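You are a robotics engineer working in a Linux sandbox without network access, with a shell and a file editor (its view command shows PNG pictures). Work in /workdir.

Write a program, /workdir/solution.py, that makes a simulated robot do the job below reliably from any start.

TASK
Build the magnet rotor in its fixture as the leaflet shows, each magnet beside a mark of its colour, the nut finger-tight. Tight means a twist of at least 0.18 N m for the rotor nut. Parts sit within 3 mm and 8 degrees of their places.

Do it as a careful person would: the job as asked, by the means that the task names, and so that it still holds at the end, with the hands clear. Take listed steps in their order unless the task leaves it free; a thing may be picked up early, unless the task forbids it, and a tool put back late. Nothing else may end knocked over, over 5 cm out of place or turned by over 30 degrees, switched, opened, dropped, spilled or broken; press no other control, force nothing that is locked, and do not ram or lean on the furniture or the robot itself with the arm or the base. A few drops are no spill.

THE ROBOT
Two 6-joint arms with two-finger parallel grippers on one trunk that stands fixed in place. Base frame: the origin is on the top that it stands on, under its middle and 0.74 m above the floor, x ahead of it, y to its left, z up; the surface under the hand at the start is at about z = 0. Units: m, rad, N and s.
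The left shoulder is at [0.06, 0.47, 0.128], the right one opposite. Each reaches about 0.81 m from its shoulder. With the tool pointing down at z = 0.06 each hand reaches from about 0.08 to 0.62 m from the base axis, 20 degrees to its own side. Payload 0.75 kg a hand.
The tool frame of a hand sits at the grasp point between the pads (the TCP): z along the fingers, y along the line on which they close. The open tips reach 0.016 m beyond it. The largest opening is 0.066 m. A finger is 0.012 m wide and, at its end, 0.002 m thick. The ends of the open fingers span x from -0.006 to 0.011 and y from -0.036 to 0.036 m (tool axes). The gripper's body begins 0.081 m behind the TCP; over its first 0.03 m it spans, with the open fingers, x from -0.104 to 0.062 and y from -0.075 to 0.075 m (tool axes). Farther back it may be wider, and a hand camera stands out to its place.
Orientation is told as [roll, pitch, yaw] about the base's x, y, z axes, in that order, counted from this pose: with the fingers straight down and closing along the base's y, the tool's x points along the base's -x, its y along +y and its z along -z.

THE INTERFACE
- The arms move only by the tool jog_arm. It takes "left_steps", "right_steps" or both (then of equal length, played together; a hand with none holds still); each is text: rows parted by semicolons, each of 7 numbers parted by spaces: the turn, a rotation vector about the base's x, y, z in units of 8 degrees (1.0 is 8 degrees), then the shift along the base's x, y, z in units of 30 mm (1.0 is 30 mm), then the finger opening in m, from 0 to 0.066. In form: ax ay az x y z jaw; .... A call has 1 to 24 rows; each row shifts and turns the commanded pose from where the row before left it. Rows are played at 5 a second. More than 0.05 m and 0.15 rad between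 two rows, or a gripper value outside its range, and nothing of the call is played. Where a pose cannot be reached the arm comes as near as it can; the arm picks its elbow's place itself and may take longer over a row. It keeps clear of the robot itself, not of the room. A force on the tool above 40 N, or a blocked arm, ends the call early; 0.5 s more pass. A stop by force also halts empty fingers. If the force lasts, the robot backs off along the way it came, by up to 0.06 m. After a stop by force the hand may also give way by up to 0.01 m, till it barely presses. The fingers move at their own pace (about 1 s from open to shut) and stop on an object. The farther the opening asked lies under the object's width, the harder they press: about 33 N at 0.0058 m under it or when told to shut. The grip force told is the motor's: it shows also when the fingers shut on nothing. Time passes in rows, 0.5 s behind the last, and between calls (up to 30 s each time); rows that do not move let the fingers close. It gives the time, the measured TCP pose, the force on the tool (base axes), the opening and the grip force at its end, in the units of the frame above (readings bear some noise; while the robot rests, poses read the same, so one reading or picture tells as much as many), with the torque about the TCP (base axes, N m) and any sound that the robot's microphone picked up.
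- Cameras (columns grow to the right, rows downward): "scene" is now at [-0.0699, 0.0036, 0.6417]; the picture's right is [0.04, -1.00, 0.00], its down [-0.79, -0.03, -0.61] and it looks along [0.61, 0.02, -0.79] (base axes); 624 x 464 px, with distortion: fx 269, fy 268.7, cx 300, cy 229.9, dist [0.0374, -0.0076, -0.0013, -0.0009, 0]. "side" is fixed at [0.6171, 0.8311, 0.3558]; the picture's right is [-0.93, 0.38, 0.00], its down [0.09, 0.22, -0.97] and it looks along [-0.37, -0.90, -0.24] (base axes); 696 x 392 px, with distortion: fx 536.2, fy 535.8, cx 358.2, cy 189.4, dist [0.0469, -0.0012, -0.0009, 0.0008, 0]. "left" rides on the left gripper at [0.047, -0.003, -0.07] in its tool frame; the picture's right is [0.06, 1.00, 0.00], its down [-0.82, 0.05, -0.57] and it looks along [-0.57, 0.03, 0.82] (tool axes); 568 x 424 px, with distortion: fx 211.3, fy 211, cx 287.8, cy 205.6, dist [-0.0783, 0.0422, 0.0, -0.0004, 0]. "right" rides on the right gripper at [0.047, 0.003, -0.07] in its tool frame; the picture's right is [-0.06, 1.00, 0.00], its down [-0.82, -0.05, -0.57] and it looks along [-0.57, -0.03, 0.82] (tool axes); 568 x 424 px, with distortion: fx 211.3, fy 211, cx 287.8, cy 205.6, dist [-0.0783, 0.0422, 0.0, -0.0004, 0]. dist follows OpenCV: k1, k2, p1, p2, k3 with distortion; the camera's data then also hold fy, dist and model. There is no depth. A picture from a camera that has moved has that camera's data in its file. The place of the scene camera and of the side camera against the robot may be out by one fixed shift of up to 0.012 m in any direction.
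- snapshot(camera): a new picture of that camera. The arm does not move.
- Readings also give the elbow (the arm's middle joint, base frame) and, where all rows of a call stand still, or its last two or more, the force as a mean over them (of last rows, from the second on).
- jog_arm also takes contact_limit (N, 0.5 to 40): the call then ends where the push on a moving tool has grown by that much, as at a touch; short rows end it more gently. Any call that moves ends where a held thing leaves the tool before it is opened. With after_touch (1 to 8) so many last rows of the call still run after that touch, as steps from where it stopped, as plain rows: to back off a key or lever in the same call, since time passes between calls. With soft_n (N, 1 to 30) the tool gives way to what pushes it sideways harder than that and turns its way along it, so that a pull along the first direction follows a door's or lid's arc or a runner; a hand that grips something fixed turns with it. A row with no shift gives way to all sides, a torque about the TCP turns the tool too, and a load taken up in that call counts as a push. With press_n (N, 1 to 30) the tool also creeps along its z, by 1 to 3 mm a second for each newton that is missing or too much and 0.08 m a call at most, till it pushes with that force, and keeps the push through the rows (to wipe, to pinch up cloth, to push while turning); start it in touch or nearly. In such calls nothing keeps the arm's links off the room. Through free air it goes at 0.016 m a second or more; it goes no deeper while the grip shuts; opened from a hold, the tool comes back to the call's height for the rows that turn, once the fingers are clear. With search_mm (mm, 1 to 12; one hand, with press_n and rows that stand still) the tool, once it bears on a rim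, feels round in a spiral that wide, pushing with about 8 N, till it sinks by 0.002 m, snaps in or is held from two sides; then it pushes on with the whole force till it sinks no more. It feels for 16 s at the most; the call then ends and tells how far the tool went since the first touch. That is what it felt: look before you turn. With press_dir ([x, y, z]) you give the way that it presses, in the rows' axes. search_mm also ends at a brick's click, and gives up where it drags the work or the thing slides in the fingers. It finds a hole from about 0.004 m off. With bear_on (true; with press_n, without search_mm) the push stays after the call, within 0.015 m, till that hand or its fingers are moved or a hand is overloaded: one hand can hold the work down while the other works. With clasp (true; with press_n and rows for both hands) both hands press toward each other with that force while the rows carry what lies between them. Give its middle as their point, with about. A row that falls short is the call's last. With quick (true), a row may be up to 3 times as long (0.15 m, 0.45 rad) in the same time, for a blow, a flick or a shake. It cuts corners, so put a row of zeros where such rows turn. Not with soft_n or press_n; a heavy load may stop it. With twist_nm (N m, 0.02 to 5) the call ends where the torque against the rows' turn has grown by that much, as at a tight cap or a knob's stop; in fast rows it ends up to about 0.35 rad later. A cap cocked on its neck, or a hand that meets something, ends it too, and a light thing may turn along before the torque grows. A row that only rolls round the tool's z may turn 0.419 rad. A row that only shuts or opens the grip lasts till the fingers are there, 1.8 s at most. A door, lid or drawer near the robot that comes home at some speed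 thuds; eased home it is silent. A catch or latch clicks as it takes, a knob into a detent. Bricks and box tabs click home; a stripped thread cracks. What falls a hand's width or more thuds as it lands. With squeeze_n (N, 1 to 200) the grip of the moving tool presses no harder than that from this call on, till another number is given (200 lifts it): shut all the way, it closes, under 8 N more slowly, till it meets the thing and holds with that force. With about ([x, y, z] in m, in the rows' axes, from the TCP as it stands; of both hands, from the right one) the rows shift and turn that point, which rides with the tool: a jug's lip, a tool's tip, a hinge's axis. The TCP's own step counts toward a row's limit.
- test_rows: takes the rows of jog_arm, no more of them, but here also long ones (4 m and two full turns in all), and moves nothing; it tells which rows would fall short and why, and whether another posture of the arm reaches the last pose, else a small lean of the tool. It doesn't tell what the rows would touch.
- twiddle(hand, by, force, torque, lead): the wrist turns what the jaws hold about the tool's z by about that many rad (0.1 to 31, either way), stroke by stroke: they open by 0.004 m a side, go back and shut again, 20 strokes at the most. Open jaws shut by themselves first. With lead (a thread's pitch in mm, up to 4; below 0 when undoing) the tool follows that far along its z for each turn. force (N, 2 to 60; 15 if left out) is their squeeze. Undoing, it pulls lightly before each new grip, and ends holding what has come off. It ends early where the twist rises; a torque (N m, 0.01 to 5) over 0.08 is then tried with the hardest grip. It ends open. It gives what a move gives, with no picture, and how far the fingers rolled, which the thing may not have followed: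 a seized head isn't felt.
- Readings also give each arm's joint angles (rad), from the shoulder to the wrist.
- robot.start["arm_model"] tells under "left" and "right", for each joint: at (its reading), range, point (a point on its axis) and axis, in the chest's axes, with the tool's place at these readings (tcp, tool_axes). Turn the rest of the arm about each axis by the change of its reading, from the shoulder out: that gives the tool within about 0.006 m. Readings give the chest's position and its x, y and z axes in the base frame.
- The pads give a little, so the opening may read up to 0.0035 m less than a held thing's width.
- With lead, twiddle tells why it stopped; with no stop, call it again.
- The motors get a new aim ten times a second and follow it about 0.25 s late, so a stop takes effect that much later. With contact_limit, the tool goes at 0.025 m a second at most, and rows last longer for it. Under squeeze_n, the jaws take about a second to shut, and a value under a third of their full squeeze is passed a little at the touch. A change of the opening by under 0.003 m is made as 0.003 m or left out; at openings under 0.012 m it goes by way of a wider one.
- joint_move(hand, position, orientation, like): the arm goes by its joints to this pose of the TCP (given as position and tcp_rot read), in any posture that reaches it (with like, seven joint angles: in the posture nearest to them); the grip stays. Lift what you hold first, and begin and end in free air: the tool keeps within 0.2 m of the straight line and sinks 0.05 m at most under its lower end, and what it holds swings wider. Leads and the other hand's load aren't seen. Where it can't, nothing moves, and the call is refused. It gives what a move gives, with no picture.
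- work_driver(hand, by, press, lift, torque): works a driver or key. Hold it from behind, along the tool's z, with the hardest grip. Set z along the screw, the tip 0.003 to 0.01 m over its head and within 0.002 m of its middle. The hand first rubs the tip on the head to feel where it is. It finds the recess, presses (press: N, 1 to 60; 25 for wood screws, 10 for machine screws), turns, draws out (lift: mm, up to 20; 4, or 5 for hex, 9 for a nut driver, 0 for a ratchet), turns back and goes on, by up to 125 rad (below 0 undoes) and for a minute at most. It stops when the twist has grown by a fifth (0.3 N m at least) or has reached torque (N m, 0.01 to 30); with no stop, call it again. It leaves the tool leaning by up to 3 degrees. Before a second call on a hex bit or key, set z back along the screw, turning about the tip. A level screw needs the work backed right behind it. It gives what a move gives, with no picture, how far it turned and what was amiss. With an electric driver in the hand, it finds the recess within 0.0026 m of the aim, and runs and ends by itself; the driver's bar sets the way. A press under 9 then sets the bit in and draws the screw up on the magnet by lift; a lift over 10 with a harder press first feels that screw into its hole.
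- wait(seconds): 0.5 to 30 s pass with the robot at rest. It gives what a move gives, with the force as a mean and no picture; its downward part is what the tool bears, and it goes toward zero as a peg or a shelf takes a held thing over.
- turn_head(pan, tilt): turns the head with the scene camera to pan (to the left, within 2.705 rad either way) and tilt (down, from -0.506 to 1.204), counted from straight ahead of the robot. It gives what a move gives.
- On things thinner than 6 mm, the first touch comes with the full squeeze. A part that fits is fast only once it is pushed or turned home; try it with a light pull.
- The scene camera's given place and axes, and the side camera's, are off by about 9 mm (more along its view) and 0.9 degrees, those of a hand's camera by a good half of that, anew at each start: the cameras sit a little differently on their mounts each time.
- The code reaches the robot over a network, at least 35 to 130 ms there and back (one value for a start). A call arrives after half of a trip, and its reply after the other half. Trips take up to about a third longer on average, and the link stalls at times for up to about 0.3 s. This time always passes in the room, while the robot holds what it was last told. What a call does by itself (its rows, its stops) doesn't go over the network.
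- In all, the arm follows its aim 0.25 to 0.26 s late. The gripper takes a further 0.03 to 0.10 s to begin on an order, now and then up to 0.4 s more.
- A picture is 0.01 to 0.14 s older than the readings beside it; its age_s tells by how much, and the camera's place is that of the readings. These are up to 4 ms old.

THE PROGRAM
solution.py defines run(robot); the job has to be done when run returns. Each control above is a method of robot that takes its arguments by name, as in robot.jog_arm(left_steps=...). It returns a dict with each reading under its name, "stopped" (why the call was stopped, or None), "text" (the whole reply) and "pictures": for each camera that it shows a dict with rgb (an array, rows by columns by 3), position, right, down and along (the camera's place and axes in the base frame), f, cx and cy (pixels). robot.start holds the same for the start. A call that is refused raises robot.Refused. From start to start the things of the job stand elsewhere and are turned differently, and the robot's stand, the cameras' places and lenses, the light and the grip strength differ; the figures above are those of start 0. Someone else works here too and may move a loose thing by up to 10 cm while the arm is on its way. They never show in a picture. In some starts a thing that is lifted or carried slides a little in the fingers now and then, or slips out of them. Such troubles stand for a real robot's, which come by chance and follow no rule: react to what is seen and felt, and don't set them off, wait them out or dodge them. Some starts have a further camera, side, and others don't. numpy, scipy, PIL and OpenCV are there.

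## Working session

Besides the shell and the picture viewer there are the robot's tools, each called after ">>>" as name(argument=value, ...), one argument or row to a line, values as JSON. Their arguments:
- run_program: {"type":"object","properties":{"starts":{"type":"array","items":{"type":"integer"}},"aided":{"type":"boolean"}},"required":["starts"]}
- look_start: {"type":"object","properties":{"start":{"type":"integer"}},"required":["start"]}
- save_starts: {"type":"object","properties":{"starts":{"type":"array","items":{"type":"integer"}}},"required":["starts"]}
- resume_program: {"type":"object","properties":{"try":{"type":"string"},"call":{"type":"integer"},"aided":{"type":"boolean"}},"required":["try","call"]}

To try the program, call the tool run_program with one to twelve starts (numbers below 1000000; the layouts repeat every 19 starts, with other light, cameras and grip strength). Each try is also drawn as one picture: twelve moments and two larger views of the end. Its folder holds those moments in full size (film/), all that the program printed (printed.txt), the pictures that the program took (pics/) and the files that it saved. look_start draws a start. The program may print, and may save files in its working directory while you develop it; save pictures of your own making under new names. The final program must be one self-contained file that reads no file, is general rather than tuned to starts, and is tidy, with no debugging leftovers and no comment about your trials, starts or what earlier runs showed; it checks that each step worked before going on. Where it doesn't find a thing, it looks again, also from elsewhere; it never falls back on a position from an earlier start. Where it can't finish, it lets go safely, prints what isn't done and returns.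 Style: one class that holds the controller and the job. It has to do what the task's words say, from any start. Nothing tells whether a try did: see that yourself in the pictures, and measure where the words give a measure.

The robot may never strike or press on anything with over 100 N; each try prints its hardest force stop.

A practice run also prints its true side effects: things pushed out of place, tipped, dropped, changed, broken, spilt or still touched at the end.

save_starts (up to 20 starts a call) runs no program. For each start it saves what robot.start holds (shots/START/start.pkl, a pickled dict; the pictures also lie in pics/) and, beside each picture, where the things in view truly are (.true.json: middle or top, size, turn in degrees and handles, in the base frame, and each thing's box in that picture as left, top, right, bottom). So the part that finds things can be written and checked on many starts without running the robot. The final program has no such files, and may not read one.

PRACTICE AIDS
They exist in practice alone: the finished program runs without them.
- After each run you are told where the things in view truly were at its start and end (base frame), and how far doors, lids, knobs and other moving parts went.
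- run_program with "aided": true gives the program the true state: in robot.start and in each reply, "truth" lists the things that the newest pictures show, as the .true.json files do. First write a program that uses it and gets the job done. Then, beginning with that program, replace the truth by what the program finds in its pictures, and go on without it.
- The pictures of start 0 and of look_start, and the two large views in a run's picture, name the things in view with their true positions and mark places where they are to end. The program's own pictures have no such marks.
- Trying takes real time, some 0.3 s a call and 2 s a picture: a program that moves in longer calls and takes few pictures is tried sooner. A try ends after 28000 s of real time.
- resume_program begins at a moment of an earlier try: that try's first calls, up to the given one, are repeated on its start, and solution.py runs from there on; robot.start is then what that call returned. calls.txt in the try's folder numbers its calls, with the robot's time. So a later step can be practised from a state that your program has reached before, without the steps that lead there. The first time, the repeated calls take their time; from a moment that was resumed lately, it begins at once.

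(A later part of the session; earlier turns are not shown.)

```bash
cd /workdir && cat src/d_arm.py
```

```text
# ---------------------------------------------------------------- arm kinematics

REAL_JOINTS = [0, 1, 3, 4, 5, 6]
LAST_JOINT = np.eye(6)[5]
LEAST_ELBOW, LEAST_AIM = 0.52, 0.42  # the arm is straight at an elbow angle of 0.19
FRICTION = np.array([0.002, 0.012, 0.006, 0.003, 0.004, 0.002])
PLAY = np.array([0.2, 0.3, 0.3, 1.5, 1.5, 1.0]) * DEG
OPEN, HOVER = 0.066, 0.165
LEVEL, ON_AXIS, IN_PLACE = [2, 3, 4], [0, 1, 2, 3, 4], [0, 1, 2, 3, 4, 5]  # which of x, y, z and the turns are known


def to_chain(model, chest):
    """An arm's joints. The arms are mirror images: sense times the last joint's angle grows clockwise from above."""
    axes = np.array(model["axis"])[REAL_JOINTS]
    return SimpleNamespace(axes=axes / norm(axes)[:, None], sense=np.sign(axes[0, 2]),
                           points=np.array(model["point"])[REAL_JOINTS] + chest,
                           zero=np.array(model["at"])[REAL_JOINTS], limits=np.array(model["range"])[REAL_JOINTS],
                           tool=pose(np.add(model["tcp"], chest),
                                     Rotation.from_matrix(np.transpose(model["tool_axes"])).as_matrix()))


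def forward(chain, joints):
    """The tool's pose, and how it shifts and turns with each joint."""
    frame, axes, points = np.eye(4), [], []
    for axis, point, angle in zip(chain.axes, chain.points, joints - chain.zero):
        axes.append(frame[:3, :3] @ axis)
        points.append(apply(frame, point))
        frame = frame @ pose(point) @ turn(angle * axis) @ pose(-point)
    frame = frame @ chain.tool
    return frame, np.c_[np.cross(axes, frame[:3, 3] - points), axes].T


def solve(chain, goal, seed=None):
    """Joint angles for a pose of the tool, or None where there are none."""
    if seed is None:
        waist = heading(goal[:3, 3] - chain.points[1])
        seed = [chain.sense * waist, 0.4, 1.3, 0.0, 1.2, chain.sense * wrap(waist - heading(goal[:3, 1]) + np.pi / 2)]
    joints = np.array(seed, float)
    for _ in range(30):
        frame, slopes = forward(chain, joints)
        miss = gap(frame, goal)
        if np.abs(miss).max() < 2e-6:
            return joints
        step = np.linalg.solve(slopes.T @ slopes + 1e-7 * np.eye(6), slopes.T @ miss)
        joints += step * min(1.0, 0.4 / np.abs(step).max())
    return None


def within_reach(chain, joints):
    return (joints is not None and joints[2] > LEAST_ELBOW
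            and (joints > chain.limits[:, 0] + 0.1).all() and (joints < chain.limits[:, 1] - 0.1).all())


class Trouble(Exception):
    """A step did not work out."""


# ---------------------------------------------------------------- controller and job

class RotorBuilder:
    """Drives the two arms by sight and builds the rotor with them."""

    def __init__(self, robot):
        self.robot = robot
        self.arms = [self.new_arm(side) for side in ("right", "left")]
        self.note(robot.start)
        for arm in self.arms:
            arm.aim = arm.joints.copy()
            arm.lens = inverse(arm.read) @ to_view(robot.start["pictures"][arm.side]).pose
        self.places, self.yaws, self.wrong, self.leaflet, self.view = {}, {}, [], None, None
        self.pockets = {colour: tray_pockets(colour) for colour in COLOURS}
        self.mounted, self.slots, self.post, self.mishap, self.tight = [], [], None, False, False

    def new_arm(self, side):
        """A joint rests where its aim, less its sag and the lead that friction takes up, puts it.

        errors: offsets of the six joints, the camera's mounting error, and the fixture's x, y and yaw."""
        start = self.robot.start
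        doubt = np.r_[np.array([1, 1.5, 1.5, 2, 2, 2]) * DEG, [0.0004] * 3, [0.5 * DEG] * 3, 0.02, 0.02, 2 * DEG]
        return SimpleNamespace(side=side, chain=to_chain(start["arm_model"][side], start["chest position"]),
                               jaw=OPEN, load=None, knows_fixture=False, sag=np.zeros(6), lead=np.zeros(6), mount=np.eye(4),
                               errors=np.zeros(15), doubt=np.diag(doubt ** 2))

    # ------------------------------------------------------------ moving

    def note(self, reply):
        self.stopped = reply["stopped"]
        for arm in self.arms:
            axes = Rotation.from_euler("xyz", reply[arm.side + "_tcp_rot"]).as_matrix() @ DOWN
            arm.joints = np.array(reply[arm.side + "_joint angles"])[REAL_JOINTS]
            arm.width, arm.force = reply[arm.side + "_width"], np.array(reply[arm.side + "_wrist_force"])
            arm.twist = reply[arm.side + "_moment"][2]
            self.note_pose(arm, pose(reply[arm.side + "_position"], axes))
        return reply

    def note_pose(self, arm, read):
        joints = solve(arm.chain, read, arm.joints)
        arm.read, arm.joints = read, arm.joints if joints is None else joints

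    def tool(self, arm):
        """Where the tool truly is, as far as its camera has shown."""
        return forward(arm.chain, arm.joints + arm.errors[:6])[0]

    def play(self, arm, aims, **options):
        """Takes the commanded pose through a list of joint aims."""
        rows, last = [], forward(arm.chain, arm.aim)[0]
        aims = np.array(aims)
        aims[:, 2] = np.maximum(aims[:, 2], LEAST_AIM)
        for aim in aims:
            following = forward(arm.chain, aim)[0]
            step, last = gap(last, following), following
            count = int(max(norm(step[:3]) / 0.046, norm(step[3:]) / 0.145)) + 1
            units = np.r_[step[3:] / (8 * DEG), step[:3] / 0.03] / count
            rows += [" ".join(f"{value:.4f}" for value in (*units, arm.jaw))] * count
        arm.aim = aims[-1]
        for first in range(0, len(rows), 24):
            self.note(self.robot.jog_arm(**{arm.side + "_steps": ";".join(rows[first:first + 24])}, **options))
            if self.stopped:
                arm.aim, arm.lead = arm.joints + arm.sag, np.zeros(6)
                if "left the tool" in self.stopped:
                    arm.load = None
                raise Trouble(f"the {arm.side} arm was stopped: {self.stopped}")

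    def track(self, arm, joints, goal, pace):
        """True joint angles along a straight line to a goal."""
        last, origin, track = solve(arm.chain, goal), forward(arm.chain, joints)[0][:3, 3], [joints]
        if last is None:
            raise Trouble(f"the {arm.side} arm cannot reach {np.round(goal[:3, 3], 3)}")
        count = int(max(norm(goal[:3, 3] - origin) / pace, np.abs(last - joints).max() / 0.13)) + 1
        for share in np.arange(1, count + 1) / count:
            seed = joints + share * (last - joints)
            frame = pose(origin + share * (goal[:3, 3] - origin), forward(arm.chain, seed)[0][:3, :3])
            solved = solve(arm.chain, frame, seed)
            track.append(seed if solved is None else solved)
        return np.array(track)

    def glide(self, arm, goal, pace=0.03, free=True):
        """Moves along a straight line, leading each joint by its friction. Free moves teach the sag.

        A stretched arm with a load bends slowly, since its friction then reads as a hard push."""
        track, aims = self.track(arm, arm.joints + arm.errors[:6], goal, pace) - arm.errors[:6], []
        for step, joints in zip(np.diff(track, axis=0), track[1:]):
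            arm.lead = arm.lead + (np.sign(step) * FRICTION - arm.lead) * np.minimum(np.abs(step) / 0.003, 1)
            count = 1 + int(bool(arm.load) * (step[1] < 0) * max(step[2], 0) / max(0.015, 0.15 * (joints[2] - 0.7)))
            aims += [joints - step * rest / count + arm.sag + arm.lead for rest in reversed(range(count))]
        self.play(arm, aims + aims[-1:] * (1 + (pace > 0.01)))
        travel = norm((track[-1] - track[0])[:3])
        arm.doubt[:6, :6] += np.eye(6) * (0.006 * norm(track[-1] - track[0])) ** 2
        if free:
            arm.sag = np.clip(arm.sag + (0.9 if travel > 0.1 else 0.6) * (track[-1] - arm.joints), -0.1, 0.1)

    def settle(self, arm, goal, held, within=0.002, pace=0.01):
        """Brings a thing at some pose in the hand to rest near a goal."""
        for _ in range(4):
            miss = gap(self.tool(arm) @ held, goal)
            if norm(miss[:3] * [1, 1, 0.6]) < within and norm(miss[3:]) < 8 * within:
                return
            self.glide(arm, goal @ inverse(held), pace)

    def nudge(self, arm, held, *moves):
        """Takes the aim through small shifts and turns of a thing at some pose in the hand."""
        aim = forward(arm.chain, arm.aim)[0]
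        pivot = pose((aim @ held)[:3, 3])
        aims = [solve(arm.chain, pivot @ twist(move) @ inverse(pivot) @ aim, arm.aim) for move in moves]
        if any(joints is None for joints in aims):
            raise Trouble(f"the {arm.side} arm is at the end of its reach")
        self.play(arm, aims + aims[-1:])

    def sink(self, arm, seat, held, end=0.0, step=0.0018, gain=0.5, force=5.0, rolls=()):
        """Comes down over a seat in short steps, correcting the way after each, to the height end or until
        it presses with some force. There it tries rolls to and fro. Returns how far the thing is from the seat."""
        miss, owed, rolls = gap(self.tool(arm) @ held, seat), 0.0, list(rolls)
        free = max(arm.force[2], 2.0)
        while -miss[2] > end + 0.0005:
            down = min(step if owed < step else 0.0018, 0.0008 - miss[2] - end)
            if owed < 0.002 or (owed < 0.014 and arm.force[2] < free + force):
                self.nudge(arm, held, np.r_[gain * miss[:2], -down, 0, 0, gain * miss[5] * (abs(miss[5]) > 0.008)])
            elif rolls and -miss[2] > end + 0.0045:
                down, roll = 0.0, rolls.pop(0)
                self.nudge(arm, held, *([0, 0, 0, 0, 0, roll * np.sin(phase)] for phase in np.arange(1, 17) * np.pi / 8))
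            else:
                break
            before, miss = miss, gap(self.tool(arm) @ held, seat)
            sunk = miss[2] - before[2]
            owed = max(owed + down - sunk, 0.0) * (0.6 if sunk > 0.0008 else 1.0)
        return -miss[:3]

    def ease(self, arm):
        """Takes the downward push off, so that the hand stays where it is when the fingers open."""
        self.nudge(arm, np.eye(4), [0, 0, np.clip((arm.force[2] - 1) / 1100, 0.002, 0.014), 0, 0, 0])

    def roll(self, arm, angle, **options):
        """Turns the hand clockwise by its last joint alone. Returns whether it got there without a stop."""
        shares = np.linspace(0, 1, int(abs(angle) / 0.14) + 2)[1:]
        try:
            self.play(arm, [arm.aim + share * angle * arm.chain.sense * LAST_JOINT for share in (*shares, 1.0)], **options)
        except Trouble:
            return False
        return True

    def grip(self, arm, opening, **options):
        arm.jaw = opening
        self.play(arm, [arm.aim] * 3, **options)

    # ------------------------------------------------------------ seeing

    def snap(self, arm):
        view = to_view(self.robot.snapshot(camera=arm.side)["pictures"][arm.side])
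        self.note_pose(arm, view.pose @ inverse(arm.lens))
        return view

    def calibrate_camera(self, arm):
        """Finds how the hand's camera sits on its mount from where the open fingers show."""
        def model(eye):
            return finger_edges(arm.width)

        for least in (0.7, 0.65, 0.6, 0.5):
            view = self.snap(arm)
            sight = arm.read[:3, 3] - view.pose[:3, 3]
            guesses = [slide(view, model, pose(share * sight) @ arm.read, 32) for share in (-0.12, -0.06, 0, 0.06, 0.12)]
            seen, quality = max((fit(view, model, guess, [0.01] * 3 + [0.008] * 3, (5, 3, 2, 1.5)) for guess in guesses),
                                key=lambda result: result[1])
            if quality > least:
                arm.mount = inverse(seen) @ arm.read
                return
            self.roll(arm, -0.6 * arm.chain.sense * np.sign(arm.joints[5]))
        raise Trouble(f"the {arm.side} camera does not show the fingers clearly")

    def camera_pose(self, arm):
        return self.tool(arm) @ twist(arm.errors[6:12]) @ arm.mount @ arm.lens

    def look(self, arm):
        """A picture from the hand, with the camera's true place and the fingers marked as covering."""
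        view = self.snap(arm)
        view.pose = self.camera_pose(arm)
        return hide(view, *(apply(self.tool(arm), finger) for finger in finger_solids(arm.width)))

    def learn_errors(self, arm, view, seen, level=0.0, doubts=(0.0005, 0.2 * DEG), known=LEVEL):
        """Corrects the arm's errors by a thing that stands upright at a given level, or is even a landmark.

        A great surprise is put down to play in the joints. Returns the thing's pose after the correction."""
        tool, slopes = forward(arm.chain, arm.joints + arm.errors[:6])
        slopes = np.c_[slopes, np.kron(np.eye(2), tool[:3, :3]), -np.eye(6)[:, [0, 1, 5]]]
        slopes[:3, :12] += np.cross(slopes[3:, :12].T, seen[:3, 3] - tool[:3, 3]).T
        expected = upright(pose(seen[:3, 3] * [1, 1, 0], seen[:3, :3])) if known == LEVEL else self.fixture_pose(arm)
        miss, slopes = gap(seen, pose(level * Z) @ expected)[known], slopes[known]
        noise = np.diag(np.repeat(doubts, 3)[known] ** 2)
        if miss @ np.linalg.solve(slopes @ arm.doubt @ slopes.T + noise, miss) > 4 * len(known):
            arm.doubt += np.diag(np.r_[PLAY, np.zeros(6), [0.003 * (known != LEVEL)] * 2, 0.0] ** 2)
        gain = arm.doubt @ slopes.T @ np.linalg.inv(slopes @ arm.doubt @ slopes.T + noise)
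        arm.errors += gain @ miss
        arm.doubt -= gain @ slopes @ arm.doubt
        before, view.pose = view.pose, self.camera_pose(arm)
        return view.pose @ inverse(before) @ seen

    def fixture_pose(self, arm):
        return pose([*arm.errors[12:14], 0.0]) @ turn(arm.errors[14] * Z)
```

```bash
cd /workdir && sed -n 1,345p src/e_job.py
```

```text
    def sight(self, arm, model, guess, span, cover=(), level=0.0, **options):
        """The pose of a thing that stands upright near a guess, or None where it does not show.

        Where its level is known, the sighting also corrects the arm's errors."""
        self.view = hide(self.look(arm), *cover)
        seen, quality = locate(self.view, model, guess, span)
        if quality < 0.5 or seen[2, 2] < np.cos(9 * DEG) or (level is not None and abs(seen[2, 3] - level) > 0.02):
            return None
        return seen if level is None else self.learn_errors(arm, self.view, seen, level, **options)

    # ------------------------------------------------------------ knowing the table
    # Places are kept as the scene camera gives them; each arm has its own shift against that.

    def shift(self, arm):
        return self.fixture_pose(arm)[:3, 3] - self.places["fixture"]

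    def overviews(self):
        """Pictures of the whole table: from the head at several angles, then from the hands."""
        for arm in self.arms:
            self.park(arm)
        for pan, tilt in ((0.0, 1.1), (0.4, 1.0), (-0.4, 1.0)):
            self.note(self.robot.turn_head(pan=pan, tilt=tilt))
            yield to_view(self.robot.snapshot(camera="scene")["pictures"]["scene"])
        for arm in self.arms:
            side = np.sign(arm.chain.points[1, 1])
            self.glide(arm, tool_pose([0.18, side * 0.26, 0.26], -side * 0.9))
            view = self.look(arm)
            self.park(arm)
            if "fixture" in self.places:
                view.pose = pose(-self.shift(arm)) @ view.pose
            yield view

    def find_station(self):
        for view in self.overviews():
            self.leaflet = leaflet_distance(view)
            found = [peaks(likeness(view, name) * (self.leaflet > 0), 1, least)
                     for name, least in (("fixture", 0.7), ("tray", 0.2))]
            if all(found):
                self.places["fixture"], self.places["tray"] = (best[0][0] for best in found)
                for arm in self.arms:
                    arm.errors[12:14] = self.places["fixture"][:2]
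                return
        raise Trouble("the fixture and the magnet tray are not in sight")

    def survey(self, wanted):
        """Finds the loose parts anew, and goes on looking until the wanted one is among them or in the tray."""
        names = [name for name in ("shaft", "core", "ring", "nut") if name not in self.mounted]
        names += [wanted] * (wanted in COLOURS)
        magnet_homes = (drum(0.035, 0.05, 0.1) + self.places["fixture"],
                        np.vstack([slab(-0.04, 0.04, 0.052, z) for z in (0.015, 0.05)]) + self.places["tray"])
        for view in self.overviews():
            free = (self.leaflet > 0) & (norm(CELLS) > 0.05)
            for name, half in (("fixture", (0.04, 0.05)), ("tray", (0.045, 0.065)), ("stand", (0.02, 0.02))):
                if name in self.places:
                    free &= (np.abs(CELLS - self.places[name])[..., :2] > half).any(-1)
            sought, options = names + ["stand"] * ("stand" not in self.places), []
            for name in sought:
                scores = likeness(hide(view, *magnet_homes) if name in COLOURS else view, name) * free
                for other, place in self.wrong:
                    scores[norm(CELLS - place) < 0.02 * (other == name)] *= 0.6
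                options.append(peaks(scores, 3, 0.33) + [(None, 0.0)])
            apart = (choice for choice in product(*options)
                     if all(a is None or b is None or norm(a - b) > 0.033 for (a, _), (b, _) in combinations(choice, 2)))
            for name, (place, _) in zip(sought, max(apart, key=lambda choice: sum(score for _, score in choice))):
                self.places.pop(name, None)
                if place is not None:
                    self.places[name] = place
            if wanted in self.places or self.pockets.get(wanted):
                return
        if wanted in COLOURS:
            self.pockets[wanted] = tray_pockets(wanted)
        raise Trouble(f"the {wanted} is not in sight")

    def obstacles(self, arm, skip):
        """Upright blocks as x, y, half length, half width, rounding and top."""
        sizes = {"fixture": [(0.05, 0.06, 0.001, 0.012), (0, 0, 0.026, BOSS_TOP)],
                 "tray": [(0.048, 0.066, 0.004, 0.007), (0.037, 0.049, 0.004, 0.047)],
                 "stand": [(0.03, 0.03, 0.005, 0.007), (0, 0, 0.024, STAND_TOP)]}
        sizes.update({name: [(0, 0, item.radius + 0.005, item.height)] for name, item in PARTS.items()})
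        blocks = [(0, 0, 0, 0, 0.045, 0.09), (-0.015, 0, 0, 0, 0.02, 0.7)]
        blocks += [(*other.chain.points[1, :2], 0, 0, 0.085, 0.2) for other in self.arms]
        for name, place in self.places.items():
            if name not in skip:
                blocks += [(*(place + self.shift(arm))[:2], *size) for size in sizes[name]]
        for name in set(self.mounted) - set(skip):
            blocks += [(*arm.errors[12:14], 0, 0, norm(solid[0, :2]), PARTS[name].seat + solid[:, 2].max())
                       for solid in PARTS[name].solids]
        return np.array(blocks)

    def clearance(self, arm, points, skip=()):
        blocks = self.obstacles(arm, skip)
        beside = norm(np.maximum(np.abs(points[:, None, :2] - blocks[:, :2]) - blocks[:, 2:4], 0)) - blocks[:, 4]
        leaning_back = points - self.shift(arm) - points[:, 2:] * X / 2.75
        return min(np.maximum(beside, points[:, 2:] - blocks[:, 5]).min(),
                   np.maximum(self.leaflet[cell_of(leaning_back)], points[:, 2] - 0.28).min())

    # ------------------------------------------------------------ getting about

    def comfort(self, arm, tools, opening, skip=()):
        """How good some poses of a hand are: None if out of reach, else mostly their clearance."""
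        joints = [solve(arm.chain, tool) for tool in tools]
        if not all(within_reach(arm.chain, angles) for angles in joints):
            return None
        room = self.clearance(arm, np.vstack([apply(tool, hand_points(opening)) for tool in tools]), skip)
        return room, min(room, 0.02) - 0.001 * abs(joints[0][5]) - 0.025 * max(0.0, 1.0 - min(q[2] for q in joints))

    def travel(self, arm, goal, skip=()):
        """Goes up to the goal's height at least, over to it by a way that is clear, and down."""
        start = self.tool(arm)
        if start[2, 3] < goal[2, 3] - 0.005:
            self.glide(arm, at_height(start, self.highest(arm, start, goal[2, 3])), pace=0.015)
            start = self.tool(arm)
        points = hand_points(arm.jaw)
        if arm.load:
            points = np.vstack([points, *(apply(arm.held, solid) for solid in PARTS[arm.load].solids)])
        over = at_height(goal, self.highest(arm, goal, start[2, 3]))
        aside = pose([0.2, 0.5 * arm.chain.points[1, 1], max(start[2, 3], goal[2, 3])])
        back = (start[:3, 3] - goal[:3, 3]) * [1, 1, 0]
        ways = [[pose(0.08 * back / norm(back)) @ over] * int(norm(back) > 0.12)]
        ways += [[pose(0.06 * bearing(angle * DEG)) @ over] for angle in range(0, 360, 60)]
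        ways += [[pose(aside[:3, 3], frame[:3, :3]) for frame in (start, goal)] + way for way in ways]
        best, room = [], -1.0
        for way in ways:
            track = [arm.joints + arm.errors[:6]]
            if all(within_reach(arm.chain, solve(arm.chain, frame)) for frame in way):
                for frame in way + [over]:
                    track += list(self.track(arm, track[-1], frame, 0.012)[1:])
                rooms = [self.clearance(arm, apply(forward(arm.chain, joints)[0], points), skip) for joints in track]
                enough = min(0.012, rooms[0], rooms[-1]) - 0.002
                if min(rooms) > room:
                    best, room = way, min(rooms)
                if room >= enough:
                    break
        for frame in best:
            self.glide(arm, frame)
        self.glide(arm, over, pace=0.02)
        if over[2, 3] > goal[2, 3] + 0.005:
            self.glide(arm, goal, pace=0.02)

    def highest(self, arm, frame, height):
        """The greatest height up to a given one at which a pose is within reach."""
        while height > frame[2, 3] and not within_reach(arm.chain, solve(arm.chain, at_height(frame, height))):
            height -= 0.004
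        return max(height, frame[2, 3])

    def park(self, arm):
        goal = tool_pose([0.24, 0.9 * arm.chain.points[1, 1], 0.25], 0.0)
        if norm(gap(self.tool(arm), goal)[:3]) > 0.03:
            if self.leaflet is None or "fixture" not in self.places:
                self.glide(arm, goal)
            else:
                self.travel(arm, at_height(goal, 0.19))
                self.glide(arm, goal)

    def take_turn(self, arm):
        """Sends the other arm out of the way. An arm's first turn starts with a look at the fixture."""
        self.park(self.arms[arm is self.arms[0]])
        if arm.knows_fixture:
            return
        arm.jaw = OPEN
        toward = heading(self.places["fixture"] - arm.chain.points[1])
        for height, yaw, span in ((HOVER, 0.5 * toward, 55), (0.13, 0.0, 15)):
            spots = (tool_pose(self.fixture_pose(arm)[:3, 3] - back * bearing(toward) + height * Z, yaw)
                     for back in np.arange(0, 0.3, 0.01))
            spot = next(spot for spot in spots if within_reach(arm.chain, solve(arm.chain, pose(0.02 * Z) @ spot)))
            if self.clearance(arm, apply(spot, hand_points(OPEN))) > 0.01 or not arm.knows_fixture:
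                self.travel(arm, spot)
                self.sight_fixture(arm, span)
                arm.knows_fixture = True

    def load_solids(self, arm):
        return [apply(self.tool(arm) @ arm.held, solid) for solid in PARTS[arm.load].solids] if arm.load else []

    def sight_fixture(self, arm, span=25, spared=()):
        for span in (span, span + 25):
            seen = self.sight(arm, partial(rotor_edges, built=self.mounted, spared=spared), self.fixture_pose(arm), span,
                              self.load_solids(arm), known=IN_PLACE)
            if seen is not None:
                return seen
        raise Trouble(f"the {arm.side} hand does not see the fixture")

    # ------------------------------------------------------------ planning

    def seat_of(self, arm, name, slot):
        """Where a part belongs, as far as it is known without a new look."""
        return self.fixture_pose(arm) @ pose(PARTS[name].seat * Z) @ in_slot(slot)

    def carry_height(self, name):
        """How high a part's foot is carried."""
        return {"shaft": 0.065, "red": 0.110, "blue": 0.110}.get(name, 0.143)

    def plan_mounting(self, arm, name, held, seat):
        """The best way round for a held part on its seat, as merit and pose, or None."""
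        item, options = PARTS[name], []
        for angle in item.turns:
            turned = seat @ turn(angle * Z)
            tools = [at_height(turned, height) @ inverse(held) for height in (item.seat + item.stop, self.carry_height(name))]
            rating = self.comfort(arm, tools, item.width + 0.004, ("fixture", *PARTS))
            if rating and rating[0] > 0:
                options.append((rating[1], turned))
        return max(options, key=lambda option: option[0], default=None)

    def plan_grips(self, arm, name, where, leans=(0.0,), skip=()):
        """The ways in which an arm can take a part, as merit, room, and the part's pose in the hand."""
        item, options = PARTS[name], []
        for lean, yaw in product(leans, item.grips):
            held = inverse(grip_pose(item, yaw, lean))
            tool = where @ inverse(held)
            rating = self.comfort(arm, [tool, at_height(tool, max(HOVER - 0.02, tool[2, 3]))], approach_opening(item),
                                  (name, *skip))
            if rating:
                options.append((rating[1] - 0.015 * abs(lean) - 0.004 * (name == "shaft") * abs(yaw), rating[0], held))
        return sorted(options, key=lambda option: -option[0])

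    def plan_direct(self, arm, name, where, slot, skip=()):
        """The best grip with which an arm can both take a part and mount it, as merit and pose, or None."""
        options, seat = [], self.seat_of(arm, name, slot)
        for merit, room, held in self.plan_grips(arm, name, where, skip=skip):
            key_in_view = name != "shaft" or held[0, 0] < -0.7
            mounting = room > 0.002 and key_in_view and self.plan_mounting(arm, name, held, seat)
            if mounting:
                options.append((merit + mounting[0], held))
            if len(PARTS[name].turns) > 2:
                break
        return max(options, key=lambda option: option[0], default=None)

    def plan_pick(self, name, place, yaw, slot, arms, skip=()):
        """The arm and the grip for a part, and whether that arm can go on to mount it."""
        wheres = [(arm, pose(place + self.shift(arm)) @ turn(yaw * Z)) for arm in arms]
        direct = [(plan, arm) for arm, where in wheres for plan in [self.plan_direct(arm, name, where, slot, skip)] if plan]
        if direct:
            (_, held), arm = max(direct, key=lambda option: option[0][0])
            return arm, held, True
        others = [(option, arm) for arm, where in wheres
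                  for option in self.plan_grips(arm, name, where, (0.0, 0.3, -0.3, 0.55, -0.55), skip)[:1]]
        if not others:
            self.wrong.append((name, self.places.pop(name, place)))
            raise Trouble(f"the {name} is out of reach")
        (_, _, held), arm = max(others, key=lambda option: option[0][0])
        return arm, held, False

    def plan_spot(self, arm, slot):
        """A free spot to stand the held part on, if possible one from which an arm can mount it."""
        name, item, now = arm.load, PARTS[arm.load], self.tool(arm) @ arm.held
        middle = self.places["fixture"]
        spots = [np.array([x, y, 0.0]) for x in np.arange(0.06, 0.46, 0.02) for y in np.arange(-0.36, 0.37, 0.02)]
        rooms = [self.clearance(arm, (spot + self.shift(arm))[None] + 0.003 * Z, (name,)) - item.radius for spot in spots]
        spans = [max(norm((spot - other.chain.points[1])[:2]) for other in (arm, self.nearest_arm())) for spot in spots]
        order = np.argsort([-min(room, 0.05) + 0.1 * norm(spot - middle) + 0.5 * max(span - 0.49, 0)
                            for spot, room, span in zip(spots, rooms, spans)])
        usable = []
        for spot in (spots[index] for index in order if rooms[index] > 0.015 and spans[index] < 0.55):
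            for yaw in np.radians([0, 60, -60, 120, -120, 180]):
                where = pose(spot + self.shift(arm)) @ turn((heading(now[:3, 0]) + yaw) * Z)
                tools = [at_height(where, height) @ inverse(arm.held) for height in (0.0, 0.07)]
                rating = self.comfort(arm, tools, approach_opening(item), (name,))
                if rating and rating[0] > 0.008:
                    usable.append(where)
                    if any(self.plan_direct(other, name, pose(self.shift(other) - self.shift(arm)) @ where, slot)
                           for other in self.arms):
                        return where
        if not usable:
            raise Trouble(f"there is no free spot for the {name}")
        return usable[0]

    def nearest_arm(self):
        return min(self.arms, key=lambda arm: norm(arm.chain.points[1] - self.places["fixture"]))

    # ------------------------------------------------------------ handling

    def find_key(self, arm, where):
        """Looks at the standing shaft from several sides. Returns its pose and whether its key showed."""
        tools = [tool_pose(where[:3, 3] + 0.095 * Z, yaw) for yaw in np.radians(np.arange(0, 360, 30))]
        tools = [tool for tool in tools if (self.comfort(arm, [tool], OPEN, ("shaft",)) or [0])[0] > 0.008]
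        tools.sort(key=lambda tool: solve(arm.chain, tool)[5] * -np.sign(arm.joints[5] + 1e-9))
        self.settle(arm, pose(where[:3, 3] + 0.095 * Z, self.tool(arm)[:3, :3]), np.eye(4), 0.004, 0.02)
        sightings = []
        for tool in tools:
            self.glide(arm, pose(where[:3, 3] + 0.095 * Z, tool[:3, :3]))
            seen = self.sight(arm, shaft_edges, pose(where[:3, 3]), 10, level=where[2, 3], doubts=PARTS["shaft"].doubts)
            if seen is None:
                raise Trouble("the shaft is no longer where it was")
            where = pose(seen[:3, 3])
            sightings.append((self.view, where @ swing(Z, seen[:3, 2])))
        angle, shown = key_turn(sightings)
        return where @ turn(angle * Z), shown

    def sight_part(self, arm, name, guess):
        """The pose of a part that stands on the table near a guess, turned as the part is, or None."""
        item, span = PARTS[name], 40
        if name in COLOURS:
            view = self.look(arm)
            fits = [locate(view, item.edges, guess @ turn(angle * Z), span) for angle in np.radians(range(0, 180, 20))]
            best = np.argmax([quality + 0.1 * (index == 0) for index, (_, quality) in enumerate(fits)])
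            seen = self.sight(arm, item.edges, fits[best][0], 4, level=None)
            return None if seen is None else self.stand_up(seen, name, 0.0, None)
        if name == "core":
            view = self.look(arm)
            guess = slide(view, core_rims, guess, span)
            guess, span = fit(view, core_rims, guess, [0.015] * 3 + [0.03, 0.03, 1e-4], (6, 4, 2))[0], 4
            guess = guess @ turn(best_turn([(view, guess)], core_edges, 120 * DEG)[0] * Z)
        seen = self.sight(arm, item.edges, guess, span, doubts=item.doubts)
        if seen is not None and name == "core":
            seen = max((seen @ turn(third * 120 * DEG * Z) for third in range(3)),
                       key=lambda frame: support(self.view, frame, keyway_edges))
        if seen is not None and name == "nut":
            seen = seen @ turn(hexagon_turn(self.view, seen) * Z)
        return seen

    def pick_loose(self, name, slot):
        """Takes a part from the table. Returns the arm and whether it can mount the part."""
        for _ in range(3):
            place, yaw = self.places[name], self.yaws.get(name, 0.0)
            arm, held, _ = self.plan_pick(name, place, yaw, slot, self.arms)
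            self.take_turn(arm)
            where = pose(place + self.shift(arm)) @ turn(yaw * Z)
            arm.jaw = OPEN
            self.travel(arm, self.hover(arm, where @ inverse(held)))
            where = self.sight_part(arm, name, where)
            if where is None:
                self.wrong.append((name, self.places.pop(name)))
                raise Trouble(f"the {name} is not where it seemed to be")
            self.remember(arm, name, where)
            if norm(self.places[name] - place) < 0.025 and (slot is None or abs(wrap(self.yaws[name] - yaw, np.pi)) < 0.3):
                break
        where, sure = self.find_key(arm, where) if name == "shaft" else (upright(where), True)
        _, held, direct = self.plan_pick(name, self.places[name], heading(where[:3, 0]), slot, [arm])
        del self.places[name]
        self.grasp(arm, name, self.close_in(arm, name, where, held), held)
        return arm, direct and sure

    def pick_magnet(self, colour, slot):
        """Takes the next magnet of a colour from the tray. Returns the arm and whether it can mount the magnet."""
        pockets = self.pockets[colour]
        arm, held, direct = self.plan_pick(colour, self.places["tray"] + pockets[0], 0.0, slot, self.arms, ("tray",))
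        self.take_turn(arm)
        tray = pose(self.places["tray"] + self.shift(arm))
        arm.jaw = OPEN
        self.travel(arm, self.hover(arm, tray @ pose(pockets[0]) @ inverse(held)))
        tray = self.sight(arm, tray_edges, tray, 30, doubts=(0.002, 0.7 * DEG))
        if tray is None:
            raise Trouble("the magnet tray does not show")
        self.places["tray"] = tray[:3, 3] * [1, 1, 0] - self.shift(arm)
        pocket = pockets.pop(0)
```

```bash
cd /workdir && sed -n 346,680p src/e_job.py
```

```text
        where = self.close_in(arm, colour, at_height(upright(tray) @ pose(pocket), TRAY_TOP), held, TRAY_TOP)
        pockets.append(pocket)  # a magnet that slips falls back into it
        self.grasp(arm, colour, where, held)
        return arm, direct

    def remember(self, arm, name, where):
        self.places[name], self.yaws[name] = where[:3, 3] * [1, 1, 0] - self.shift(arm), heading(where[:3, 0])

    def hover(self, arm, tool):
        return at_height(tool, self.highest(arm, tool, HOVER))

    def close_in(self, arm, name, where, held, level=0.0):
        """Brings the open fingers just over a standing part by sight. Returns the part's pose."""
        item = PARTS[name]
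        above = 0.004 if name == "shaft" else item.height - item.tips + 0.006
        if name != "shaft":
            self.travel(arm, self.hover(arm, where @ inverse(held)))
        self.settle(arm, pose((above + 0.01) * Z) @ where, held, pace=0.02)
        arm.jaw = approach_opening(item)
        model = partial(item.edges, covered=POCKET * (level > 0)) if name in COLOURS else item.edges
        for last in (False, True):
            seen = self.sight(arm, model, where, 10, level=None if name in COLOURS else level, doubts=item.doubts)
            if seen is None:
                raise Trouble(f"the {name} is no longer where it was")
            if name == "nut":
                seen = seen @ turn(hexagon_turn(self.view, seen) * Z)
            where = self.stand_up(seen, name, level, where if name in ("shaft", "ring") else None)
            if not last:
                self.glide(arm, pose(above * Z) @ where @ inverse(held), pace=0.003)
        return where

    def grasp(self, arm, name, where, held):
        """Sinks the open fingers around a part and shuts them on it."""
        self.sink(arm, where, held, 0.008, 0.004)
        if self.sink(arm, where, held)[2] < 0.004:
            self.grip(arm, 0.0)
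        if not -0.004 < arm.width - PARTS[name].width < 0.005 or arm.width < 0.002:
            raise Trouble(f"the fingers did not close on the {name}")
        arm.load, arm.held = name, inverse(self.tool(arm)) @ where
        arm.held[1, 3] = 0.0

    def stand_up(self, seen, name, level, like):
        """A sighted pose made upright and moved along the line of sight to its known level."""
        top = apply(seen, (COLLAR_TOP if name == "shaft" else PARTS[name].height) * Z)
        ray, rise = top - self.view.pose[:3, 3], top[2] - seen[2, 3]
        if name not in ("core", "shaft"):
            top = top + ray * (level + rise - top[2]) / ray[2]
        return pose(top - rise * Z) @ turn(heading((seen if like is None else like)[:3, 0]) * Z)

    def check_load(self, arm, fresh=False):
        """Checks that the part is still held, and sees how it sits in the fingers now."""
        name, item = arm.load, PARTS[arm.load]
        view, tool = self.look(arm), self.tool(arm)
        if arm.width < max(item.width - 0.005, 0.002):
            arm.load = None
            raise Trouble(f"the {name} has slipped out of the fingers")
        before = tool @ arm.held
        if name in COLOURS:
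            seen, quality = slid_magnet(view, before, name)
            seen = fit(view, item.edges, seen, [0.001, 0.0004, 0.002, 0.01, 0.05, 0.01], (2, 1.5))[0]
            change = np.abs(gap(np.eye(4), inverse(before) @ seen))
            if not fresh and (change < [0.0007, 0.0005, 0.0022, 0.04, 0.05, 0.04]).all():
                seen = before
        else:
            doubt = [0.004] * 3 + [0.05] * 3
            seen, quality = fit(view, item.edges, before, doubt, (5, 3, 2, 1.5))
            for tilt in np.radians([0, 3, -3, 7, -7, 12, -12, 18, -18, 26, -26] * int(quality < 0.7)):
                guess = tool @ pose(0.01 * Z) @ turn(tilt * Y) @ pose(-0.01 * Z) @ arm.held
                other, merit = fit(view, item.edges, slide(view, item.edges, guess, 25), doubt, (8, 5, 3, 2, 1.5))
                if merit > quality + 0.06:
                    seen, quality = other, merit
        if quality < 0.5:
            return
        if name == "shaft":
            angle, shown = key_turn([(view, seen)])
            seen = seen @ turn(angle * Z * (shown and abs(wrap(angle)) > 9 * DEG))
        arm.held = inverse(tool) @ seen

    def let_go(self, arm):
        tool = self.tool(arm)
        self.ease(arm)
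        self.grip(arm, release_opening(arm.width))
        arm.load = None
        self.glide(arm, pose(0.012 * Z) @ tool, pace=0.004, free=False)
        self.glide(arm, at_height(tool, self.highest(arm, tool, max(HOVER, tool[2, 3] + 0.012))), pace=0.015)

    def put_down(self, arm, slot):
        """Stands the held part on a free spot."""
        name = arm.load
        where = self.plan_spot(arm, slot)
        self.travel(arm, at_height(where, 0.07) @ inverse(arm.held))
        self.settle(arm, at_height(where, 0.02), arm.held, 0.003, 0.015)
        self.check_load(arm)
        self.glide(arm, at_height(where, 0.009) @ inverse(arm.held), pace=0.003)
        self.sink(arm, where, arm.held, -0.01, gain=0.2)
        where = at_height(upright(self.tool(arm) @ arm.held), 0.0)
        self.remember(arm, name, where)
        self.let_go(arm)

    def sight_seat(self, arm, name, slot):
        if slot is None:
            return self.sight_fixture(arm) @ pose(PARTS[name].seat * Z)
        return self.sight_core(arm) @ in_slot(slot)

    def sight_core(self, arm):
        """The mounted core's pose."""
        level = PARTS["core"].seat
        cover = self.load_solids(arm) + [apply(self.fixture_pose(arm), drum(0.0085, 0.098, 0.13))]
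        for span in (20, 45):
            seen = self.sight(arm, partial(core_edges, filled=self.slots), self.fixture_pose(arm) @ pose(level * Z),
                              span, cover, level, known=ON_AXIS)
            if seen is not None:
                return seen
        raise Trouble("the core does not show on the shaft")

    def mount(self, arm, slot):
        """Carries the held part to the rotor and fits it."""
        name, item = arm.load, PARTS[arm.load]
        rough = self.seat_of(arm, name, slot)
        plan = self.plan_mounting(arm, name, arm.held, rough)
        if plan is None:
            raise Trouble(f"the {name} cannot be mounted as it is held")
        way_round, seat = inverse(rough) @ plan[1], plan[1]
        self.travel(arm, at_height(seat, self.carry_height(name)) @ inverse(arm.held))
        self.post = arm, seat @ inverse(arm.held)
        for attempt in range(8):
            self.settle(arm, pose((item.mouth + 0.013) * Z) @ seat, arm.held)
            for last in (False, True):
                self.check_load(arm)
                seat = self.sight_seat(arm, name, slot) @ way_round
                if not last:
                    self.glide(arm, pose((item.mouth + 0.008) * Z) @ seat @ inverse(arm.held), pace=0.003)
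            miss = self.sink(arm, seat, arm.held, item.mouth + 0.002)
            if norm(miss[:2]) > item.aim * (1 + 0.15 * attempt):
                continue
            rolls = np.radians([6, 12, 18] if len(item.turns) == 1 else [3])
            miss = self.sink(arm, seat, arm.held, max(item.mouth - 0.006, item.stop), rolls=rolls)
            if miss[2] < item.mouth - 0.004:
                miss = self.sink(arm, seat, arm.held, item.stop, 0.004, 0.2, 8.0, rolls)
            if miss[2] < item.stop + 0.0045:
                return
            self.glide(arm, pose((item.mouth + 0.013 - miss[2]) * Z) @ self.tool(arm), pace=0.005, free=False)
        raise Trouble(f"the {name} does not go in")

    def roll_range(self, arm):
        """How far back and how far on the hand can turn where it is, as clockwise angles of its last joint."""
        ends = []
        for step in (-0.1, 0.1):
            joints = arm.joints + arm.errors[:6]
            while True:
                following = joints + step * arm.chain.sense * LAST_JOINT
                points = apply(forward(arm.chain, following)[0], hand_points(0.04))
                if abs(following[5]) > 2.85 or self.clearance(arm, points, PARTS) < 0.012:
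                    break
                joints = following
            ends.append(arm.chain.sense * (joints[5] - arm.errors[5]))
        return ends

    def tighten(self, arm):
        """Runs the nut down in strokes, each with a new grip on its flats, until it takes the twist."""
        item, flat = PARTS["nut"], 60 * DEG
        held = inverse(tool_pose((0.0035 + TIPS) * Z, 0.0))
        first, last = self.roll_range(arm)
        arm.load, heights = None, []
        while len(heights) < 8 or heights[-1] < heights[-7] - 0.001:
            self.ease(arm)
            self.grip(arm, approach_opening(item))
            self.roll(arm, -flat * np.floor((arm.chain.sense * arm.joints[5] - first) / flat + 0.1))
            seen, height = self.sight_fitted(arm, "nut", None)
            if seen is None:
                raise Trouble("the nut does not show on the shaft")
            heights.append(height)
            askew, seated = wrap(gap(seen, self.tool(arm) @ held)[5], flat), height < 0.004
            if seated and abs(askew) > 7 * DEG:
                self.roll(arm, askew)
            nut = pose(seen[:3, 3]) @ turn(heading((self.tool(arm) @ held)[:3, 0]) * Z)
            for _ in range(8):
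                miss = gap(self.tool(arm) @ held, nut)[:3]
                if norm(miss * [1, 1, 0.6]) < 0.001:
                    break
                self.nudge(arm, held, np.r_[np.clip(0.6 * miss, -0.002, 0.002), 0, 0, 0])
            self.grip(arm, 0.0)
            if arm.width > item.width - 0.004:
                met = not self.roll(arm, last - arm.chain.sense * arm.joints[5], twist_nm=0.2)
                if met and seated and self.twist_nut(arm) > TIGHT:
                    self.tight = True
                    self.centre_rotor(arm)
                    return
        raise Trouble("the nut does not run down")

    def twist_nut(self, arm):
        """Twists the nut hard, but not so hard that it forces the fingers apart. Returns a twist read twice."""
        width, twists = arm.width, [0.0, 0.0]
        while len(twists) < 20 and twists[-1] < 1.5 * TIGHT and arm.width < width + 0.0005:
            self.roll(arm, 0.02)
            twists.append(arm.twist)
        return sorted(twists)[-2]

    def centre_rotor(self, arm):
        """Tightening has turned the rotor to the end of its key's play. This takes it back to the middle."""
        start = arm.joints[5]
        for _ in range(16):
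            if abs(arm.joints[5] - start) > KEY_PLAY or arm.twist < -0.15:
                return
            self.roll(arm, -0.015)

    # ------------------------------------------------------------ checking

    def sight_fitted(self, arm, name, slot):
        """The pose of a part on the rotor and its height over its seat, both None where it does not show there."""
        if slot is None:
            rotor = self.sight_fixture(arm, spared=[name])
            seen = fit_on_shaft(self.view, rotor, name)
            return seen, None if seen is None else (inverse(rotor) @ seen)[2, 3] - PARTS[name].seat
        seat = self.sight_core(arm) @ in_slot(slot)
        height = magnet_height(self.view, seat, name)
        return None if height is None else seat @ pose(height * Z), height

    def inspect(self, name, slot):
        """Looks for a part from where a hand last brought it over the rotor, then from either side of that."""
        arm, tool = self.post
        self.take_turn(arm)
        self.grip(arm, OPEN)
        for aside in (0.0, 0.7, -0.7):
            spot = self.hover(arm, tool @ turn(aside * Z))
            if aside and (self.comfort(arm, [spot], OPEN) or [0])[0] < 0.005:
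                continue
            if norm(gap(self.tool(arm), spot) * [1, 1, 1, 0, 0, 0.1]) > 0.025:
                self.travel(arm, spot)
            seen, height = self.sight_fitted(arm, name, slot)
            if seen is not None:
                return seen, height
        return None, None

    def regrip(self, name, where):
        """Takes hold again of a part that sits on the rotor."""
        arm, item = self.post[0], PARTS[name]
        held = min((inverse(grip_pose(item, yaw, 0.0)) for yaw in item.grips),
                   key=lambda grip: norm(gap(self.post[1], where @ inverse(grip))[3:]))
        self.grip(arm, release_opening(item.width))
        self.settle(arm, pose(0.025 * Z) @ upright(where), held)
        self.grasp(arm, name, upright(where), held)
        return arm

    # ------------------------------------------------------------ the job

    def fetch(self, name, slot):
        """Gets a part into a hand that can mount it, by way of the table if need be."""
        for _ in range(3):
            if slot is None or (self.mishap and name not in self.places):
                self.survey(name)
            arm, direct = self.pick_loose(name, slot) if name in self.places else self.pick_magnet(name, slot)
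            self.glide(arm, pose(0.025 * Z) @ self.tool(arm), pace=0.005)
            self.check_load(arm, True)
            if direct:
                return arm
            self.put_down(arm, slot)
        raise Trouble(f"the {name} cannot be held so that it can be mounted")

    def free_hands(self, slot):
        """Lifts the hands clear, and stands a part that is still held on the table."""
        for arm in self.arms:
            if not arm.jaw and not arm.load:
                self.let_go(arm)
            tool = self.tool(arm)
            if tool[2, 3] < HOVER - 0.015 or arm.load:
                self.glide(arm, at_height(tool, self.highest(arm, tool, HOVER + 0.02)), pace=0.008, free=False)
            if arm.load:
                self.put_down(arm, slot)

    def advance(self, name, slot):
        """Does what a part needs next, from wherever it is now. Returns True once it is seen to be home."""
        self.free_hands(slot)
        seen, height = self.inspect(name, slot) if self.post else (None, None)
        if seen is None:
            arm = self.fetch(name, slot)
            self.mount(arm, slot)
        elif height < (0.004 if slot is None else 0.008) and (self.tight or name != "nut"):
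            self.mounted.append(name)
            self.slots += [slot] * (slot is not None)
            self.post, self.mishap = None, False
            return True
        else:
            arm = self.regrip(name, seen)
            if name != "nut":
                raise Trouble(f"the {name} did not go home")
        if name == "nut":
            self.tighten(arm)
        self.let_go(arm)
        return False

    def get_ready(self):
        for arm in self.arms:
            self.park(arm)
            self.calibrate_camera(arm)
        self.find_station()
        return True

    def withdraw(self):
        self.free_hands(None)
        for arm in self.arms:
            self.park(arm)
        return True

    def persist(self, tries, action, *arguments):
        """Repeats an action until it reports success. Returns whether it did."""
        for _ in range(tries):
            try:
                if action(*arguments):
                    return True
            except (Trouble, self.robot.Refused) as trouble:
                print(f"Trouble: {trouble}")
                self.mishap = True
        return False

    def build(self):
        if self.persist(3, self.get_ready):
            for name, slot in STEPS:
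                if not self.persist(12, self.advance, name, slot):
                    break
        if not self.persist(4, self.withdraw):
            print("Not done: drawing the hands back.")
        left = [name + " magnet" * (name in COLOURS) for name, _ in STEPS[len(self.mounted):]]
        print(f"Not done: fitting the {', '.join(left)}." if left else "The rotor is built and its nut is tight.")


def run(robot):
    RotorBuilder(robot).build()
```

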